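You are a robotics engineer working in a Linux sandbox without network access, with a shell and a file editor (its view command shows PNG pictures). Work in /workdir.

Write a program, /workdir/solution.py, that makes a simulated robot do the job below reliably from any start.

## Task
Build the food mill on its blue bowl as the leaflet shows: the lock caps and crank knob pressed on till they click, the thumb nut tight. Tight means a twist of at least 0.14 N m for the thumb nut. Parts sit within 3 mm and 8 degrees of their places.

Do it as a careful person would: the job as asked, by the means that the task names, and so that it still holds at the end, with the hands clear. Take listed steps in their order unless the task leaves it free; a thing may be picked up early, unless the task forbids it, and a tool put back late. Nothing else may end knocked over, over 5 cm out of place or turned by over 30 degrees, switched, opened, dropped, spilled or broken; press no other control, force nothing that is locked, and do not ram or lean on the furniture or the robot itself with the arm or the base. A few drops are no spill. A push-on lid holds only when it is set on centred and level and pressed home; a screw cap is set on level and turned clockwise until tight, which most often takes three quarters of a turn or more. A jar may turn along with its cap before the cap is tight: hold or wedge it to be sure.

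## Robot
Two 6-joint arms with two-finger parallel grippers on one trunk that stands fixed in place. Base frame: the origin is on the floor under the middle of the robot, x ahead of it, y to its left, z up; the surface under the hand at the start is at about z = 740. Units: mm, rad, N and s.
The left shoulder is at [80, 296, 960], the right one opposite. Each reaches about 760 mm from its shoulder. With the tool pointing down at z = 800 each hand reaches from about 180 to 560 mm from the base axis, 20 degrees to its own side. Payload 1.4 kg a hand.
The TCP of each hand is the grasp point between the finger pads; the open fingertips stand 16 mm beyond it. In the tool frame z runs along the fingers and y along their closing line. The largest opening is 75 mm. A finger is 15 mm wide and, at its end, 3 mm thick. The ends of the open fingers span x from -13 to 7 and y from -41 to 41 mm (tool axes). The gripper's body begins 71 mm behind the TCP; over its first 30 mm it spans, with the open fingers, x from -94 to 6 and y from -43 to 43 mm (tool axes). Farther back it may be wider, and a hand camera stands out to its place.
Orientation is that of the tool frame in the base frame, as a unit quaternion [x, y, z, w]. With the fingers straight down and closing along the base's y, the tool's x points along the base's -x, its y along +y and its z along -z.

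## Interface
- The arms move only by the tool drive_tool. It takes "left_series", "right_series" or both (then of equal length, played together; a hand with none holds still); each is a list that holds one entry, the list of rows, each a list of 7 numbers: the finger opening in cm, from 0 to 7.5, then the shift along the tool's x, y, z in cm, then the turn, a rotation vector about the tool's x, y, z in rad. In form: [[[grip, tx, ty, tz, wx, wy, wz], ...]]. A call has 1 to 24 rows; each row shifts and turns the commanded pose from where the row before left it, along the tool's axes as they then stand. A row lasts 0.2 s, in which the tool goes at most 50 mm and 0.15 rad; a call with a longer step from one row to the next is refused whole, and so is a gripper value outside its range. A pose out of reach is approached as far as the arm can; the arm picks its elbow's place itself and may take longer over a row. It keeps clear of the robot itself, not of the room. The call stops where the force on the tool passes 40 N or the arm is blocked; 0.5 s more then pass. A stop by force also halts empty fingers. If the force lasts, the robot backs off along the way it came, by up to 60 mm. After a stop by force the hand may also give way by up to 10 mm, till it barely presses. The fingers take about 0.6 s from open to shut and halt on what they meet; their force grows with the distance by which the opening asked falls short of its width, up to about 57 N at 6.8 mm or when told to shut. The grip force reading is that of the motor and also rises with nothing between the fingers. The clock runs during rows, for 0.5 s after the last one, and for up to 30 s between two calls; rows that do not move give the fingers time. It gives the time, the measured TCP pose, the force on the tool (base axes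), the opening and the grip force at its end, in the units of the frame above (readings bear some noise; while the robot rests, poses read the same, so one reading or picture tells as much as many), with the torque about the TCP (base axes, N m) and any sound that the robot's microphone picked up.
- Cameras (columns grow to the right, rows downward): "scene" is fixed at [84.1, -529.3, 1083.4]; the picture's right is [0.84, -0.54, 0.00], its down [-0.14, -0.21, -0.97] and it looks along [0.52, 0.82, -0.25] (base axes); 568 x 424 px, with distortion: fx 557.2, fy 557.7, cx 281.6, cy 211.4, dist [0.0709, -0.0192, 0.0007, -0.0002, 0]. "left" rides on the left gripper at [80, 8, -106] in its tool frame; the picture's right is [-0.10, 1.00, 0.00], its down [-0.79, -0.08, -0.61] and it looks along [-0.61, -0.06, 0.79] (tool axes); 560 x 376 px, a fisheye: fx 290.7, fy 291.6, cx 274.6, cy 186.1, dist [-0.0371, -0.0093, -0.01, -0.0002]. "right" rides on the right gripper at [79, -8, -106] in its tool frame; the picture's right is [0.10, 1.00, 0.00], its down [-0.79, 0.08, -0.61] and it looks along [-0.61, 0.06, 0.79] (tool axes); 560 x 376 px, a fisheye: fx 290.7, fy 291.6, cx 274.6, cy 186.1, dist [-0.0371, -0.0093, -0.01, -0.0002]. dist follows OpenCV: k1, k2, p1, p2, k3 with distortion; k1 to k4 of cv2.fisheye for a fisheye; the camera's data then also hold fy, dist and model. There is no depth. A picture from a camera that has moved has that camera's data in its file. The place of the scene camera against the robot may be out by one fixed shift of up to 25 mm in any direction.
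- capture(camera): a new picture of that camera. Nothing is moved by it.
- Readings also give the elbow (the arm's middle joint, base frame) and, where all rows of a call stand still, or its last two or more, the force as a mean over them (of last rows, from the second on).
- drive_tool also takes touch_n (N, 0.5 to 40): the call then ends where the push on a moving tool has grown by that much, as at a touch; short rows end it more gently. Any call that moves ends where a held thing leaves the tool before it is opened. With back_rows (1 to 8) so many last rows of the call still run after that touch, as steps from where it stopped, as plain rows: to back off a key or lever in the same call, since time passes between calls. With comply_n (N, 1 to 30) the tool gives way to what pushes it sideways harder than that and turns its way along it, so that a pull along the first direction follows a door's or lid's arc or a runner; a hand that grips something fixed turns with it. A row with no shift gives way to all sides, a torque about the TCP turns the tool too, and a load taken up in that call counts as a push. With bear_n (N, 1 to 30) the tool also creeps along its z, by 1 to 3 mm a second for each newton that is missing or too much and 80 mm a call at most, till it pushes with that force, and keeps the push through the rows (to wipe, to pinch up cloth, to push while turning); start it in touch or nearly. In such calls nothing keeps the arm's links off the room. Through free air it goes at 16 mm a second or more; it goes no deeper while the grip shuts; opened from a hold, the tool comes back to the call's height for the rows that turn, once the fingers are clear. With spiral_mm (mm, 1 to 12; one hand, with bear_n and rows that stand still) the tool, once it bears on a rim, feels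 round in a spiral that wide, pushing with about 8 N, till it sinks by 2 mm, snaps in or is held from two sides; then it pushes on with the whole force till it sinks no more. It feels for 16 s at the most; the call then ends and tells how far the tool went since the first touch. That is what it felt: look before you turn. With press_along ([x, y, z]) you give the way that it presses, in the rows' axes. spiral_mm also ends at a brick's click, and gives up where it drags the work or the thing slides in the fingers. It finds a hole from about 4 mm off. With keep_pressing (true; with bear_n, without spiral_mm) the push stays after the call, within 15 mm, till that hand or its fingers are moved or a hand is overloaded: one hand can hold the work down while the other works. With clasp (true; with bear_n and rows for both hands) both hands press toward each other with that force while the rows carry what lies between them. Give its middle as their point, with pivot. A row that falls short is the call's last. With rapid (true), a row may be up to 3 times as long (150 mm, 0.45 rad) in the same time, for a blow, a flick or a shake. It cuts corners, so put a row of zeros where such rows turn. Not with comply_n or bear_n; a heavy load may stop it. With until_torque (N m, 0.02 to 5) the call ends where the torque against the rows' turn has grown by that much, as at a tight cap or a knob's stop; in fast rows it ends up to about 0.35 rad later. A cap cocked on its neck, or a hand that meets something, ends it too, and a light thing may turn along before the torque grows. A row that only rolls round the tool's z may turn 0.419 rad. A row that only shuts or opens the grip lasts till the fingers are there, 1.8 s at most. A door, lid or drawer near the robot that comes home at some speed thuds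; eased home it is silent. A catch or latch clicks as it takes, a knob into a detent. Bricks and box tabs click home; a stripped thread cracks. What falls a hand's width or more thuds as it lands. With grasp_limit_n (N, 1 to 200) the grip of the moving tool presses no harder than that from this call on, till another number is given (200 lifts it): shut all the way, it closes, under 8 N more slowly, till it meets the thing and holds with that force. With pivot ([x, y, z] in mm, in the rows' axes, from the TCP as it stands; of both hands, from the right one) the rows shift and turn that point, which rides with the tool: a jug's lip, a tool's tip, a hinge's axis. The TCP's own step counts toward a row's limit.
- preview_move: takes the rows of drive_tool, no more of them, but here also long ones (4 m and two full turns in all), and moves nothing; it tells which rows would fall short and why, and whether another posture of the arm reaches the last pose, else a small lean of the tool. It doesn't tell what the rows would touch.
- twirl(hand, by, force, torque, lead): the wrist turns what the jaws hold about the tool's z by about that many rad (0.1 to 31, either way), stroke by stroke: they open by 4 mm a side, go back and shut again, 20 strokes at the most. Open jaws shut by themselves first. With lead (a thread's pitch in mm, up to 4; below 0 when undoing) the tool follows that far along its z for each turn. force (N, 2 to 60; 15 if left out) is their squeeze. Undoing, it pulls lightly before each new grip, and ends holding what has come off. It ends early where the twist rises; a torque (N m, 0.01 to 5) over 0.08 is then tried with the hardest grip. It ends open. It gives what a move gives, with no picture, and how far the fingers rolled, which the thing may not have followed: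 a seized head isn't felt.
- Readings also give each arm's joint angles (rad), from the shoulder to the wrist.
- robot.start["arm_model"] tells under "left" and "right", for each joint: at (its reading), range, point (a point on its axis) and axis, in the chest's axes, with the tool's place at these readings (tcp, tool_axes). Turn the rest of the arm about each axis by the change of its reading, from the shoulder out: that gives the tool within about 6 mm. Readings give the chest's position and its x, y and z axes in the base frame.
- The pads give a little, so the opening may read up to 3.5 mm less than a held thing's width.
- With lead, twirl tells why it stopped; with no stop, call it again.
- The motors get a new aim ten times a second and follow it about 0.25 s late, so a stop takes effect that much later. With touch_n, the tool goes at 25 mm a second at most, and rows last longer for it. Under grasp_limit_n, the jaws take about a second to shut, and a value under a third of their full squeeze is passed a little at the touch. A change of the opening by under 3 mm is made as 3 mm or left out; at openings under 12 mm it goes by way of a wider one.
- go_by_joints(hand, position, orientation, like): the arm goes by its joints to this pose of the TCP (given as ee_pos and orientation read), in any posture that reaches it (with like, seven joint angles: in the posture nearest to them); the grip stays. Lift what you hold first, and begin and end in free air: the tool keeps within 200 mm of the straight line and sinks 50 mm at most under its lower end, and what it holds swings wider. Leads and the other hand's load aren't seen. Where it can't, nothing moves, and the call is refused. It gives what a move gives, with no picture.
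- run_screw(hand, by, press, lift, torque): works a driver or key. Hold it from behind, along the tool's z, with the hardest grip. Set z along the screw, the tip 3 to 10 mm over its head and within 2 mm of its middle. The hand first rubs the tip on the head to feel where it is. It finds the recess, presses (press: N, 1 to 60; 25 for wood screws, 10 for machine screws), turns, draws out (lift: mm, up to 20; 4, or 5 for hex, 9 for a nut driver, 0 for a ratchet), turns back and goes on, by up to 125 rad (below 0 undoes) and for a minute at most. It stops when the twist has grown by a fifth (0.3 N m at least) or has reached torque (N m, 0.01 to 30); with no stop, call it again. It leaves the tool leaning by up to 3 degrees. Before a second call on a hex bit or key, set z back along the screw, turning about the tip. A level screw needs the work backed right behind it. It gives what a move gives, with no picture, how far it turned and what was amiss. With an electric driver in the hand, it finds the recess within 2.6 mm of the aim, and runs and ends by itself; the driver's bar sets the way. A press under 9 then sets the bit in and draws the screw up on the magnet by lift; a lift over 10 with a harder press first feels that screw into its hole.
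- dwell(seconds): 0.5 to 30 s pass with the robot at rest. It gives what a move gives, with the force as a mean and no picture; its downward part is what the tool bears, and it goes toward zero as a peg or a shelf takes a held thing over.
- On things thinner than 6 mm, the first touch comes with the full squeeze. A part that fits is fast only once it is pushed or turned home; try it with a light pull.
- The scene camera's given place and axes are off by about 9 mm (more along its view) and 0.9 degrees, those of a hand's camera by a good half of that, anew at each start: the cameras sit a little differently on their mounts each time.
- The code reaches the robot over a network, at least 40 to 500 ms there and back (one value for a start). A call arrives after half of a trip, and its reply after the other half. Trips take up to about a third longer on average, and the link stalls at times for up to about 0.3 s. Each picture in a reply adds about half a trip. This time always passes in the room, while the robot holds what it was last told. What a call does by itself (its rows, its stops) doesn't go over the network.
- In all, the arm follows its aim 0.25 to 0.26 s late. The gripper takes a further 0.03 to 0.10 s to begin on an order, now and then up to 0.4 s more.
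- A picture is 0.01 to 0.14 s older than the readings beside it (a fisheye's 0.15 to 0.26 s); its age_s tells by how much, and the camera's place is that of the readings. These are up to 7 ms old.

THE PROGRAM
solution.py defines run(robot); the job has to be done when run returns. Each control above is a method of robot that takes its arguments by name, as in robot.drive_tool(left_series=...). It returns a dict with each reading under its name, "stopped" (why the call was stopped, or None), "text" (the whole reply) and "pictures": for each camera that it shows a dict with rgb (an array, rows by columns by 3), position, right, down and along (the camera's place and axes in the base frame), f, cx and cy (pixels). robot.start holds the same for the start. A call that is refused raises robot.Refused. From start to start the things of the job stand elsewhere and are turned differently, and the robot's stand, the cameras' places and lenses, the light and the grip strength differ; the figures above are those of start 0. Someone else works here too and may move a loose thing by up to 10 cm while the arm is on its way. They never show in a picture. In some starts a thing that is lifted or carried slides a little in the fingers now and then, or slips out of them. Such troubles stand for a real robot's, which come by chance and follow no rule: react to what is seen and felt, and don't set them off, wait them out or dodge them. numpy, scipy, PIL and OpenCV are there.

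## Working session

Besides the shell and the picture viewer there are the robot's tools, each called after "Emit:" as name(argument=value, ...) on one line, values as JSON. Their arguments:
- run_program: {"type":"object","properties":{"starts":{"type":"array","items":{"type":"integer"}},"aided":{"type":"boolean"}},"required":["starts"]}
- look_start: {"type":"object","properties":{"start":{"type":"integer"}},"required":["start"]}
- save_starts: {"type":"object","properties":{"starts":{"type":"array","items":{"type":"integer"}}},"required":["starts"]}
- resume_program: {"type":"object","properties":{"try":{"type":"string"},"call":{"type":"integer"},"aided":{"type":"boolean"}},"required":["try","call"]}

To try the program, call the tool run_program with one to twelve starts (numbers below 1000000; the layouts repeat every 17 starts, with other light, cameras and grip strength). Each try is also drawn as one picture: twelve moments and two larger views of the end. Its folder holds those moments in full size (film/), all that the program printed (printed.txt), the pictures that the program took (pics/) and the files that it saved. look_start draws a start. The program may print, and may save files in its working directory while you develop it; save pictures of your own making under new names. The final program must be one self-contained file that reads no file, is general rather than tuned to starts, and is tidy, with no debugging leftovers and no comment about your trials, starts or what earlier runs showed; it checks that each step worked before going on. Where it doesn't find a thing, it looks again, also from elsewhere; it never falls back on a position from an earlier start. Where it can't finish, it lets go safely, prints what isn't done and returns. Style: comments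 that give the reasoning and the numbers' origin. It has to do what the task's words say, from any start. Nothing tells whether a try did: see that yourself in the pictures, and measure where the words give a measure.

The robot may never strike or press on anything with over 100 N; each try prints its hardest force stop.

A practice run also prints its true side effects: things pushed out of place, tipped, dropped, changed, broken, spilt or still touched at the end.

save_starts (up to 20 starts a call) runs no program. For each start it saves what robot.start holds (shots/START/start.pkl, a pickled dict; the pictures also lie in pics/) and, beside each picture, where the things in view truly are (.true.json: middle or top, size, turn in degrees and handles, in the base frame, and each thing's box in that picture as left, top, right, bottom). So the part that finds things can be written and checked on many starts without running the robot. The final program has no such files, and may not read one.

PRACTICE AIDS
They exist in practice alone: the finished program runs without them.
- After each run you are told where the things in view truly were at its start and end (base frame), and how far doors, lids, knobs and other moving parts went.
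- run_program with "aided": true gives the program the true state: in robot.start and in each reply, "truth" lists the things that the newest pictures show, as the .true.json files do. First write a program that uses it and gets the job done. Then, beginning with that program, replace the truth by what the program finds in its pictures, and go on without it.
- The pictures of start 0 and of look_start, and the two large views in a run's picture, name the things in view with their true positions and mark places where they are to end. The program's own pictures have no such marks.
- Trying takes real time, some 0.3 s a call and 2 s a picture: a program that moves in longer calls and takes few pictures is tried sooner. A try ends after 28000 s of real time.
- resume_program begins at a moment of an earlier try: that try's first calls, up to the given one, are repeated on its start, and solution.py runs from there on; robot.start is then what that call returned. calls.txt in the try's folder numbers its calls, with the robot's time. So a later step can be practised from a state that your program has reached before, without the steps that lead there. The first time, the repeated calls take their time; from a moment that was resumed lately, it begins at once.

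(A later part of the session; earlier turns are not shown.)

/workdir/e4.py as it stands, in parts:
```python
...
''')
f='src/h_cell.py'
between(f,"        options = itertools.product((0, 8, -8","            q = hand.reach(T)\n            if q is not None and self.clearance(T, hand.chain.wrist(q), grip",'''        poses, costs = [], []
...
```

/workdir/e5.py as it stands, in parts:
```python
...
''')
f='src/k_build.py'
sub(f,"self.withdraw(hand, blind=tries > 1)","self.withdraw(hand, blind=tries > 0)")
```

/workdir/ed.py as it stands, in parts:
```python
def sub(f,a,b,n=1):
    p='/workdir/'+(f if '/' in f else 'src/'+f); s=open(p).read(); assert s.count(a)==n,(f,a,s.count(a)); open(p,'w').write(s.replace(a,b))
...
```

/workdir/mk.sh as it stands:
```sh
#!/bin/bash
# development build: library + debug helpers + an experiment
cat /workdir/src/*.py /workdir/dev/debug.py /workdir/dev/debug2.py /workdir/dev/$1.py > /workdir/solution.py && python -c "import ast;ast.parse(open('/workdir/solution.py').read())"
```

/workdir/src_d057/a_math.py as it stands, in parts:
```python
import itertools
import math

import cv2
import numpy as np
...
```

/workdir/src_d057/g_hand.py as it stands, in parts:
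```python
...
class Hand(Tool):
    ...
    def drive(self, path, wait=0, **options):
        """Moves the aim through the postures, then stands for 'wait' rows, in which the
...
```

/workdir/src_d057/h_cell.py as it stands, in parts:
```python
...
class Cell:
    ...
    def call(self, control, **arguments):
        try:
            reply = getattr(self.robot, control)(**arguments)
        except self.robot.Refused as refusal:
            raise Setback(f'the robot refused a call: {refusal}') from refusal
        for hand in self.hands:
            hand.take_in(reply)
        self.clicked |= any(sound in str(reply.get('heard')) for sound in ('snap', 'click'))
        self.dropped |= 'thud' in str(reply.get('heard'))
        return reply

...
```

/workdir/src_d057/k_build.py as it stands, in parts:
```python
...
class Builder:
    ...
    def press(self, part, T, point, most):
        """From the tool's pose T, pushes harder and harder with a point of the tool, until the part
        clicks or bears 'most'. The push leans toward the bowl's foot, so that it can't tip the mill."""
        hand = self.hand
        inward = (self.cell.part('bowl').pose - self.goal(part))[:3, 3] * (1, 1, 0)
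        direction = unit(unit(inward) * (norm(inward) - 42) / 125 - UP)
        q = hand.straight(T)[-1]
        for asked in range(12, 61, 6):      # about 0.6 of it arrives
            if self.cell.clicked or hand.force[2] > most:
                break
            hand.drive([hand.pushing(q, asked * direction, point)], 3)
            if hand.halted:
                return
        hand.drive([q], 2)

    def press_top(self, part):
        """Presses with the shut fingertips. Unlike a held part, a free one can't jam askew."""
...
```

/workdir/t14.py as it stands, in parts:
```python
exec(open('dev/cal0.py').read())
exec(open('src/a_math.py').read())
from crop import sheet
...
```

```bash
cd /workdir && sed -n 1,20p src/a_math.py && python - <<'E'
from ed import *
sub('src/h_cell.py',"""        self.clicked |= any(sound in str(reply.get('heard')) for sound in ('snap', 'click'))
        self.dropped |= 'thud' in str(reply.get('heard'))
""","""        for sound in re.findall('snap|click|pop|thud', str(reply.get('heard'))):
            if sound == 'thud':
                self.dropped = True
            else:
                self.clicked = sound != 'pop'       # that is the catch letting go again
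""")
sub('src/k_build.py',"""                return
        hand.drive([q], 2)
""","""                return
        # T may lie a little high, and going back there would pull a clicked part off again.
        hand.drive([hand.state.q if self.cell.clicked else q], 2)
""")
sub('src/a_math.py',"import math\n","import math\nimport re\n")
E
cat src/i_find.py
```

```text
import itertools
import math

import cv2
import numpy as np
from scipy import ndimage
from scipy.linalg import block_diag
from scipy.spatial import ConvexHull

# ----------------------------------------------------------------------------------------------
# Frames. Lengths are mm and angles rad; a pose is a 4x4 matrix; a twist is (shift, turn).
# ----------------------------------------------------------------------------------------------

DEG = math.pi / 180
TABLE = 740.0                       # given height of the table; it also fixes the estimate's z
UP = np.array([0.0, 0.0, 1.0])
EYE3 = np.eye(3)
FREE = math.inf


# ----------------------------------------------------------------------------------------------
# Finding things. Colour, mapped onto the table, suggests where a part may be; its edges decide.
# ----------------------------------------------------------------------------------------------

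# Each part's colour against the table's, so that neither light nor camera matters: bounds on the
# logarithms of brightness, of red over green, and of yellow over blue.
GREY = ((-0.8, 2), (-0.2, 0.02), (-0.35, -0.055))
GOLD = ((-1.5, 2), (-0.05, 0.34), (0.3, 1.5))
ANY = (-9, 9)
TINTS = {'bowl': (ANY, (-0.8, -0.2), (-1.2, -0.35)), 'bridge': (ANY, (0.42, 1.4), (0, 0.8)),
         'hopper': GREY, 'disc': GREY, 'crank': GREY, 'rotor': GREY, 'nut': GOLD, 'collar': GOLD,
         'knob': ((-2, -0.15), (0.07, 0.38), (0.04, 0.4)), 'cap': ((-3, -0.8), (-0.3, 0.08), (-0.35, 0.1)),
         'spring': ((-1.3, -0.25), (-0.3, 0.04), (-0.35, -0.035)),
         'table': ((-0.65, 0.4), (-0.055, 0.055), (-0.06, 0.1)), 'shade': ((-3, -0.15), ANY, ANY)}
SOFTNESS = np.array([0.06, 0.012, 0.015], np.float32)
TWINS = ('cap', 'spring')           # nearly the same in outline
# The wall's place isn't known at first, so the overview keeps the left arm inside its shoulder.
OVERVIEW = [(340, 280), (560, 280), (560, 110), (340, 110), (340, -170), (580, -150), (560, 30), (340, 30)]
MAP_STEP = 2.5
MAP_X, MAP_Y = np.arange(190, 800, MAP_STEP), np.arange(-380, 640, MAP_STEP)


def map_points(z, every=1):
    x, y = np.meshgrid(MAP_X[::every], MAP_Y[::every], indexing='ij')
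    return np.stack([x, y, np.full(x.shape, TABLE + z)], -1).astype(np.float32)


def draw(mask, shape, to_pixels):
    for solid in shape.solids:
        cv2.fillConvexPoly(mask, cv2.convexHull(np.round(to_pixels(solid.hull_points())).astype(np.int32)), 1)
    return mask


def grown(mask, by):
    return cv2.dilate(mask, cv2.getStructuringElement(cv2.MORPH_ELLIPSE, (2 * by + 1, 2 * by + 1)))


def tint_of(light):
    red, green, blue = np.moveaxis(np.log(light + 0.003) / 2, -1, 0)
    return np.stack([(red + green + blue) / 3, red - green, (red + green) / 2 - blue], -1)


def likeness_to(names, tints):
    """How well each pixel has one of the named colours, from 0 to 1."""
    bounds = [np.array(TINTS[name], np.float32).T for name in names.split()]
    within = np.max([(np.minimum(tints - low, high - tints) / SOFTNESS).min(2) for low, high in bounds], 0)
    return 0.5 + 0.5 * np.tanh(within / 2)


def surely_there(part, fit):
    """Whether a close look confirms a part. Moved along its length, the bridge would still fit by
    its long sides; the disc's holes and the spring's coils blur their edges."""
    least = {'bridge': 0.75, 'disc': 0.5, 'spring': 0.5}.get(part.name, 0.6)
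    return fit.good and (part.parent is not None or fit.match > least)


def variants(name, pose):
    """The poses about this one between which the footprint's colour can't decide."""
    turns, slides = (0, 180) if name == 'crank' else (0,), (0,)
    if slanted(pose) and name in ('nut', 'collar', 'cap', 'spring'):
        turns = range(0, 360 if name == 'nut' else 180, 30)
    elif slanted(pose) and name in ('crank', 'rotor'):
        turns = [turn + off for turn in turns for off in (0, 10, -10)]
        # Seen from their underside, the rotor's upright blades seem to lie farther toward its tip.
        slides = (0, -11, -22) if name == 'rotor' else (0,)
    middle, along = apply(pose, SHAPES[name].middle), pose[:3, 2] * (1, 1, 0)
    return [shift(*slide * along) @ turning(middle, turn * DEG) @ pose for turn in turns for slide in slides]


class Clutter:
    """Whatever else stands on the table, as a grid of distances."""

    def __init__(self, occupied, step):
        self.step, self.gaps = step, ndimage.distance_transform_edt(~occupied) * step - step / 2
        self.corner = np.array([MAP_X[0], MAP_Y[0], TABLE + step / 2])
        self.middle, self.radius = self.corner, FREE

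    def clearance(self, X, enough):
        return min(enough, ndimage.map_coordinates(self.gaps, ((X - self.corner) / self.step).T, order=1, cval=enough).min())


class Finder:
    def __init__(self, cell):
        self.cell, self.belief = cell, cell.belief
        self.table_tints = {}

    # ---- maps of the table

    def open_pixels(self, view):
        """1 where a pixel shows neither a gripper nor a part that is accounted for."""
        mask = np.zeros(view.rgb.shape[:2], np.uint8)
        for shape, pose in self.cell.screens(view):
            if apply(pose, shape.points)[:, 2].min() > 0:
                draw(mask, shape, lambda X: view.pixel(apply(pose, X)))
        return 1 - grown(mask, 4).astype(np.float32)

    def maps(self, views, names, grids, in_shade=False):
        """For each grid of points: how much they look like each of the names, as a mean over the
        views in which near ones count more; and how well the points were seen (0 to 1)."""
        totals = [0] * len(grids)
        for view in views:
            tints = self.tints(view, in_shade)
            layers = np.dstack([likeness_to(name, tints) for name in names] + [np.ones_like(tints[..., 0])])
            layers *= self.open_pixels(view)[..., None]
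            for i, X in enumerate(grids):
                x = apply(inv(view.hand.camera.pose_at(view.states)), X)
                uv = view.pixel(x)
                totals[i] += view.sample(layers, uv) * (view.inside(uv) * np.minimum(300 / norm(x), 1) ** 4)[..., None]
        return [(t[..., :-1] / np.maximum(t[..., -1:], 1e-6), np.minimum(t[..., -1] / 0.15, 1)) for t in totals]

    def table_tint(self, views):
        """The usual colour in a stretch that is table wherever the robot stands."""
        X = map_points(0, 4)
        X = X[(np.abs(X[..., 0] - 480) < 140) & (np.abs(X[..., 1] - 100) < 280)]
        samples = []
        for view in views:
            uv = view.pixel(apply(inv(view.hand.camera.pose_at(view.states)), X))
            u, v = uv[view.inside(uv)].astype(int).T
            samples.append(tint_of(view.light[v, u])[self.open_pixels(view)[v, u] > 0])
        return np.median(np.vstack(samples), 0)

    def tints(self, view, in_shade):
        """The picture's colours against those of the bare table around each pixel. Shade tinges
        the table so that a grey part may pass for it; 'in_shade' goes by what prevails there."""
        if in_shade not in view.tints:
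            tints, usual = tint_of(view.light) - self.table_tints[view.hand], 0
            if in_shade:
                scale = np.array([50, 300, 300])
                usual = (cv2.medianBlur(np.clip(128 + tints * scale, 0, 255).astype(np.uint8), 51) - 128.0) / scale
                usual *= usual[..., :1] < -0.2
            bare = self.open_pixels(view) * np.exp(-0.5 * (((tints - usual) / (0.7, 0.03, 0.035)) ** 2).sum(2))
            layers = np.dstack([tints * bare[..., None], bare]).astype(np.float32)
            local = cv2.GaussianBlur(layers, (0, 0), 14) + 0.03 * layers.mean((0, 1)) + (0, 0, 0, 1e-6)
            view.tints[in_shade] = (tints - local[..., :3] / local[..., 3:]).astype(np.float32)
        return view.tints[in_shade]

    def measure_table(self, views):
        """Finds the table's near edge, where its colour ends, and its left edge: a dark gap
        right in front of the wall."""
        (likeness, seen), = self.maps(views, ('table', 'shade'), [map_points(0)])
        middle = np.abs(MAP_Y - 100) < 200
        bare = (likeness[..., 0] * seen)[:, middle].sum(1) / (seen[:, middle].sum(1) + 1)
        self.cell.front = MAP_X[(bare < 0.5) & (MAP_X < 400)].max(initial=MAP_X[0]) + MAP_STEP
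        rows = (MAP_X > self.cell.front + 10) & (MAP_X < 620)
        shade = (likeness[..., 1] * seen)[rows].sum(0) / (seen[rows].sum(0) + 10)
        line = np.convolve(shade, [1 / 4] * 4 + [-1 / 4] * 4, 'same') * (MAP_Y > NEAREST_WALL) * (MAP_Y < 625)
        if line.max() > 0.25:
            self.cell.wall = MAP_Y[line.argmax()]

    def map_clutter(self, views):
        """Marks as taken the space that no view sees through to the table, up to 60 mm high."""
        grids = [map_points(z, 2) for z in np.arange(2.5, 60, 5)]
        maps = self.maps(views, ['table'], grids)
        taken = np.stack([(likeness[..., 0] < 0.12) & (seen > 0.9) for likeness, seen in maps], -1)
        taken = np.logical_and.accumulate(taken, -1) & self.cell.on_table(grids[0], 10)[..., None]
        taken = ndimage.binary_opening(taken, np.ones((3, 3, 1)))
        for part in self.cell.parts:
            if part.known:      # its shadow is no obstacle
                taken[norm(grids[0] - part.middle * (1, 1, 0) - TABLE * UP) < min(part.shape.spread + 14, 75)] = False
        self.cell.clutter = [(Clutter(np.pad(taken, ((0, 0), (0, 0), (0, 6))), 2 * MAP_STEP), np.eye(4))]

    # ---- parts

    def suggestions(self, name, rest, views, around, reach, in_shade):
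        """Poses at which the part's footprint has its colour, with bare table around it."""
        shape = SHAPES[name]
        points = apply(rest, shape.points)
        widest = points[norm(points[:, :2]) > 0.9 * norm(points[:, :2]).max(), 2].max()
        X = map_points(min(widest, 22) if slanted(rest) else widest)
        # Where its top glints, a cap has the spring's colour.
        tint = 'cap spring' if name in TWINS and not slanted(rest) else name
        (likeness, seen), = self.maps(views, (tint, 'table'), [X], in_shade)
        layers = np.dstack([likeness * seen[..., None], seen]).astype(np.float32)
        half = int(norm(points[:, :2]).max() / MAP_STEP) + 6
        oblong = slanted(rest) or name in ('bridge', 'crank')
        lopsided = slanted(rest) and name in ('crank', 'rotor')
        yaws = np.arange(0, math.pi * (1 + lopsided), min(20 * DEG, 8 / shape.radius)) if oblong else [0.0]
        scores, ranks = [], []
        for yaw in yaws:
            T = frame(rot_z(yaw)) @ rest
            inside = draw(np.zeros((2 * half + 1,) * 2, np.uint8), shape, lambda P: apply(T, P)[:, 1::-1] / MAP_STEP + half)
            ring = grown(inside, 5) - grown(inside, 2)
            a, b = (cv2.filter2D(layers, -1, (k / k.sum()).astype(np.float32)) for k in (inside, ring))
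            scores.append(a[..., 0] / np.maximum(a[..., 2], 0.6) * (b[..., 1] + 0.05) / (b[..., 2] + 0.1))
            # The edge of something larger, such as the leaflet, has the colour around it too.
            ranks.append(scores[-1] * (scores[-1] > 0.2) * (1 - b[..., 0] / (b[..., 2] + 0.1)) ** 2)
        rank = np.max(ranks, 0) * (norm(X[..., :2] - around) < reach) * self.cell.on_table(X, -8)
        found, least = [], max(0.08, 0.4 * rank.max())
        while len(found) < 5 and rank.max() > least:
            i = np.unravel_index(rank.argmax(), rank.shape)
            k = np.argmax([r[i] for r in ranks])
            found.append((scores[k][i], frame(rot_z(yaws[k]), (*X[i][:2], TABLE)) @ rest))
            rank[norm(X - X[i]) < shape.spread + 12] = 0
        return found

    def lay(self, part, pose, mm, degrees):
        """Takes the part to rest on the table about there."""
        self.belief.put(part, None, pose, np.full(6, 1e-3))
        self.belief.loosen(part, spreads((mm, mm, 0.15), (0.1, 0.1, degrees)), shift(*apply(pose, part.shape.middle)))
        if part.name == 'rotor' and fallen(pose):       # it may lie anywhere on its rim
            self.belief.loosen(part, spreads(0.7, (0.7, 0.7, 10)))

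    def plain_views(self, part, views):
        """The views that show most of the part, best first."""
        fits = [(self.cell.overlay(view, part), view) for view in views]
        return [view for fit, view in sorted(fits, key=lambda f: -f[0].seen ** 2 / f[0].scale)
                if fit.seen > 0.55 and fit.scale < 1.7]

    def likely_turns(self, part, views, along, period, step):
        """The turns about the z of 'along' with which the part's edges lie best on the views', best first."""
        turns = np.arange(0, period, step)
        scores = np.zeros(len(turns))
        for view in views:
            axis, screens = self.belief.between(view.hand.camera, along, view.states)[0], self.cell.screens(view, [part])
            for i, turn in enumerate(turns):
                fit = Fit(view, part.shape, axis @ frame(rot_z(turn)) @ inv(along.pose) @ part.pose, screens)
                if len(fit.X) > 10:
                    uv, normals, _ = fit.project()
                    scores[i] += view.edge_score(uv, normals)
        peaks = np.flatnonzero((scores >= np.roll(scores, 1)) & (scores >= np.roll(scores, -1)))
        return turns[peaks[np.argsort(-scores[peaks])]]

    def find_turn(self, part, views, along, period=2 * math.pi):
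        """Finds how far a part has turned about the mill's axis, together with 'along'; gives
        whether the views show that. A turn that hides much of it would fit by its middle alone."""
        # Under the crank and caps the bridge fits by 0.6 or more, and at a wrong turn by 0.45 at most.
        before, best = self.belief.snapshot(), (0.53 if part.name == 'bridge' else 0.62, None)
        plain = 0.4 if part.name in ('bridge', 'knob') or any(p.parent is part for p in self.cell.parts) else 0.7
        for turn in self.likely_turns(part, views, along, period, 4 * DEG)[:5]:
            self.belief.spin(along, wrap(turn, period))
            self.belief.loosen(along, spreads(0, (0, 0, 8)))
            fits = [self.cell.measure(view, [part])[part] for view in views]
            matches = [fit.match for fit in fits if fit.seen > plain]
            if matches and np.mean(matches) > best[0]:
                best = np.mean(matches), self.belief.snapshot()
            self.belief.restore(before)
        self.belief.restore(best[1] or before)
        return best[1] is not None

    def judge(self, part, pose, views):
        """Takes the part to be at the pose, and gives how well its edges then agree with the views."""
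        before = self.belief.snapshot()
        self.lay(part, pose, 3 + 0.06 * part.shape.radius, 8)
        best = self.plain_views(part, views)[:3]
        if part.name in ('hopper', 'rotor') and best:
            # Their colour shows only the middle; the ears and blades then tell the turn.
            for view in best:
                self.cell.measure(view, [part])
            pose = part.pose @ frame(rot_z(self.likely_turns(part, best, part, math.pi, 6 * DEG)[0]))
            self.belief.restore(before)
            self.lay(part, pose, 3, 8)
        matches = [self.cell.measure(view, [part])[part].match for view in best]
        if part.name in TWINS and not slanted(pose) and self.is_its_twin(part, views):
            return 0.0
        return (sum(matches) + 0.25) / (len(matches) + 0.5)

    def is_its_twin(self, part, views):
        """Goes by the brightness of the side: a cap's is under -1.4, the spring's over -1.2. Seen
        steeply, the side blurs into the top, so such views count less."""
        sides, weights = [], []
        for view in self.plain_views(part, views):
            T = self.belief.between(view.hand.camera, part, view.states)[0]
            eye = unit(inv(T)[:3, 3])
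            bearings = math.atan2(eye[1], eye[0]) + np.linspace(-0.9, 0.9, 7)
            X = np.array([[(7.6 * math.cos(a), 7.6 * math.sin(a), z) for a in bearings] for z in range(4, 13)])
            sides.append(np.median(view.sample(self.tints(view, False), view.pixel(apply(T, X)))[..., 0]))
            weights.append((1 - eye[2] ** 2) ** 2)
        return max(weights, default=0) > 0.04 and (np.average(sides, weights=weights) < -1.25) != (part.name == 'cap')

    def guesses(self, part, views, around, reach, anyhow, in_shade):
        """Poses that the colours suggest for the part, resting as usual or anyhow, with their scores."""
        return [(colour, variant)
                for rest in rests(part.name)[:None if anyhow else 1]
                for colour, pose in self.suggestions(part.name, rest, views, around, reach, in_shade)
                for variant in variants(part.name, pose)]

    def choose(self, part, views, guesses, least_match, least_sum):
        """Takes the guess that is best by its score and its edges together; gives whether one would do."""
        before, best = self.belief.snapshot(), (least_sum, None)
        for score, pose in guesses:
            match = self.judge(part, pose, views)
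            if match > least_match and match + score > best[0]:
                best = match + score, self.belief.snapshot()
            self.belief.restore(before)
        self.belief.restore(best[1] or before)
        return part.known

    def find(self, part, views, around=(0, 0), reach=FREE, anyhow=False, shades=(False, True)):
        """Looks for the part in the views; gives whether it was found. Edges and colour must agree."""
        part.known = False
        return any(self.choose(part, views, self.guesses(part, views, around, reach, anyhow, in_shade), 0.66, 1.0)
                   for in_shade in shades)

    def find_all(self, views):
        """Looks for each missing part, the plainest first: they calibrate the views for the rest."""
        for shades in ((False,), (False, True)):
            for name in ('bowl', 'bridge', 'disc', 'hopper', 'rotor', 'nut', 'collar', 'knob', 'crank', 'cap', 'spring'):
                if name == 'hopper':
                    self.measure_table(views)
                for part in self.cell.parts:
                    if part.name == name and not part.known:
                        self.find(part, views, shades=shades)

    # ---- going to look

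    def sweep(self, points, distance=310):
        """Pictures of the table about the points, each taken by the nearer arm."""
        cell, views = self.cell, []
        for x, y in points:
            hand = cell.hand_for((x, y), 70)
            try:
                # Two openings in turn show where the camera sits on the gripper.
                cell.go_see(hand, np.array([x, y, TABLE]), distance, (10 if x > 450 else -5) * DEG,
                            grip=40 if hand.grip > 60 else 75)
            except Setback:
                continue
            views.append(hand.photograph())
            cell.measure_fingers(views[-1])
        return views

    def outskirts(self):
        y = max(self.cell.wall - 100, 300)
        return [(350, y), (500, y), (640, 330), (660, 100), (680, -120), (420, -260)]

    def survey(self):
        """Finds the table's edges, the parts, and what else stands about."""
        views = self.sweep(OVERVIEW)
        for hand in self.cell.hands:
            self.table_tints[hand] = self.table_tint([view for view in views if view.hand is hand])
        self.find_all(views)
        for points in (self.outskirts()[:2], self.outskirts()[2:]):
            if not all(part.known for part in self.cell.parts):
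                views += self.sweep(points)
                self.find_all(views)
        self.cell.calibrate(views)
        self.map_clutter(views)
        # Nothing is carried about while a part may stand unseen in the way.
        for part in self.cell.parts:
            if not part.known:
                self.search(part)

    def inspect(self, part, views):
        """Adds close pictures from two sides to the views; they tell how a small part rests. The
        gripper's shadow spoils the colours there, so the edges alone decide."""
        hand, point, first = self.cell.hand_for(part.middle), part.middle, part.pose
        for aside in (35, -35):
            self.cell.go_see(hand, point, 190, 12 * DEG, aside * DEG)
            views.append(self.cell.look(hand))
        part.known = False
        poses = [first] + [pose for _, pose in self.guesses(part, views[-2:], point[:2], 30, True, True)]
        if part.shape.radius < 30:
            poses += [pose for rest in rests(part.name) for pose in variants(part.name, shift(*point[:2], TABLE) @ rest)]
        return self.choose(part, views[-2:], [(0, pose) for pose in poses], 0.58, 0)

    def search(self, part):
        """Looks for a part that isn't where it was: nearby first, then all over the table. If
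        that fails, the last place stays the best guess."""
        known, parent, pose, (x, y, _) = part.known, part.parent, part.pose, part.middle
        rounds = [([(x, y), (x + 60, y + 50), (x - 50, y - 50)], 270, 200)] * known
        views, part.astray = [], False
        try:
            for points, distance, reach in rounds + [(OVERVIEW, 310, FREE), (self.outskirts(), 310, FREE)]:
                views += self.sweep(points, distance)
                if views and self.find(part, views, (x, y), reach, True) and (part.name not in RESTS or self.inspect(part, views)):
                    return
            raise Setback(f'the {part.name} is nowhere to be seen')
        except Setback:
            self.belief.put(part, parent, pose, spreads(2, 3))
            part.known = known
            raise

    def confirm(self, hand, part):
        """Looks at a loose part and its neighbours from close by; gives whether it is still there."""
        cell = self.cell
        cell.go_see(hand, part.middle, 230, 15 * DEG)
        near = [p for p in cell.parts if p.known and p.parent is None and p is not part and norm(p.middle - part.middle) < 170]
        self.belief.loosen(part, spreads((1.5, 1.5, 0), (0, 0, 2)), shift(*part.middle))
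        view = cell.look(hand, sorted(near, key=lambda p: -p.shape.radius) + [part])
        for thing in near:
            fit = view.fits[thing]
            if fit.seen > 0.7 and fit.match < 0.35 and not any(p.parent is thing for p in cell.parts):
                before = self.belief.snapshot()
                if not self.find(thing, [view], thing.middle[:2], 130):
                    self.belief.restore(before)
        there = surely_there(part, view.fits[part])
        if there and part.name in ('hopper', 'rotor') and part.parent is None:
            self.find_turn(part, [view], part, math.pi)
        return there

    def orient(self, part):
        """Tells which end of a cap or the knob has the bore: from the front it shows as a dark spot."""
        cell = self.cell
        nearer = cell.hand_for(part.middle)
        for hand, share in itertools.product((nearer, cell.other(nearer)), (0.7, 1.0, 0.4)):
            aside = wrap(math.atan2(part.pose[1, 2], part.pose[0, 2]) - hand.heading_to(part.middle), math.pi)
            cell.park(cell.other(hand))
            cell.go_see(hand, part.middle, 210, 25 * DEG, share * aside * slanted(part.pose))
            view = cell.look(hand, [part])
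            T = view.fits[part].pose
            eye, height = inv(T)[:3, 3], part.shape.height
            end = height * (eye[2] > height / 2)
            if view.fits[part].good and view.fits[part].seen > 0.6 and abs(unit(eye - end * UP)[2]) > 0.42:
                core, face = (view.sample(view.light, view.pixel(apply(T, np.vstack(
                    [sample_circle(0, 0, end, r, 1)[0] for r in radii])))[None]).mean() for radii in ((1, 2.2), (6.3, 7.3)))
                # A bore gives up to 0.12 of the face's light, a closed end 0.35 or more.
                if (core < 0.2 * face) != (end == 0):
                    self.lay(part, part.pose @ frame(rot_x(math.pi), height * UP), 1.5, 3)
                    cell.measure(view, [part])
                return
        raise Setback(f'the ends of the {part.name} can\'t be told apart')
```

```bash
cd /workdir && ./mk.sh full && rm -rf runs/03[0-9]_* runs/04[0-3]_* 2>/dev/null; df -h . | tail -1
```

```text
/dev/vda        252G   22G   61G  26% /
```

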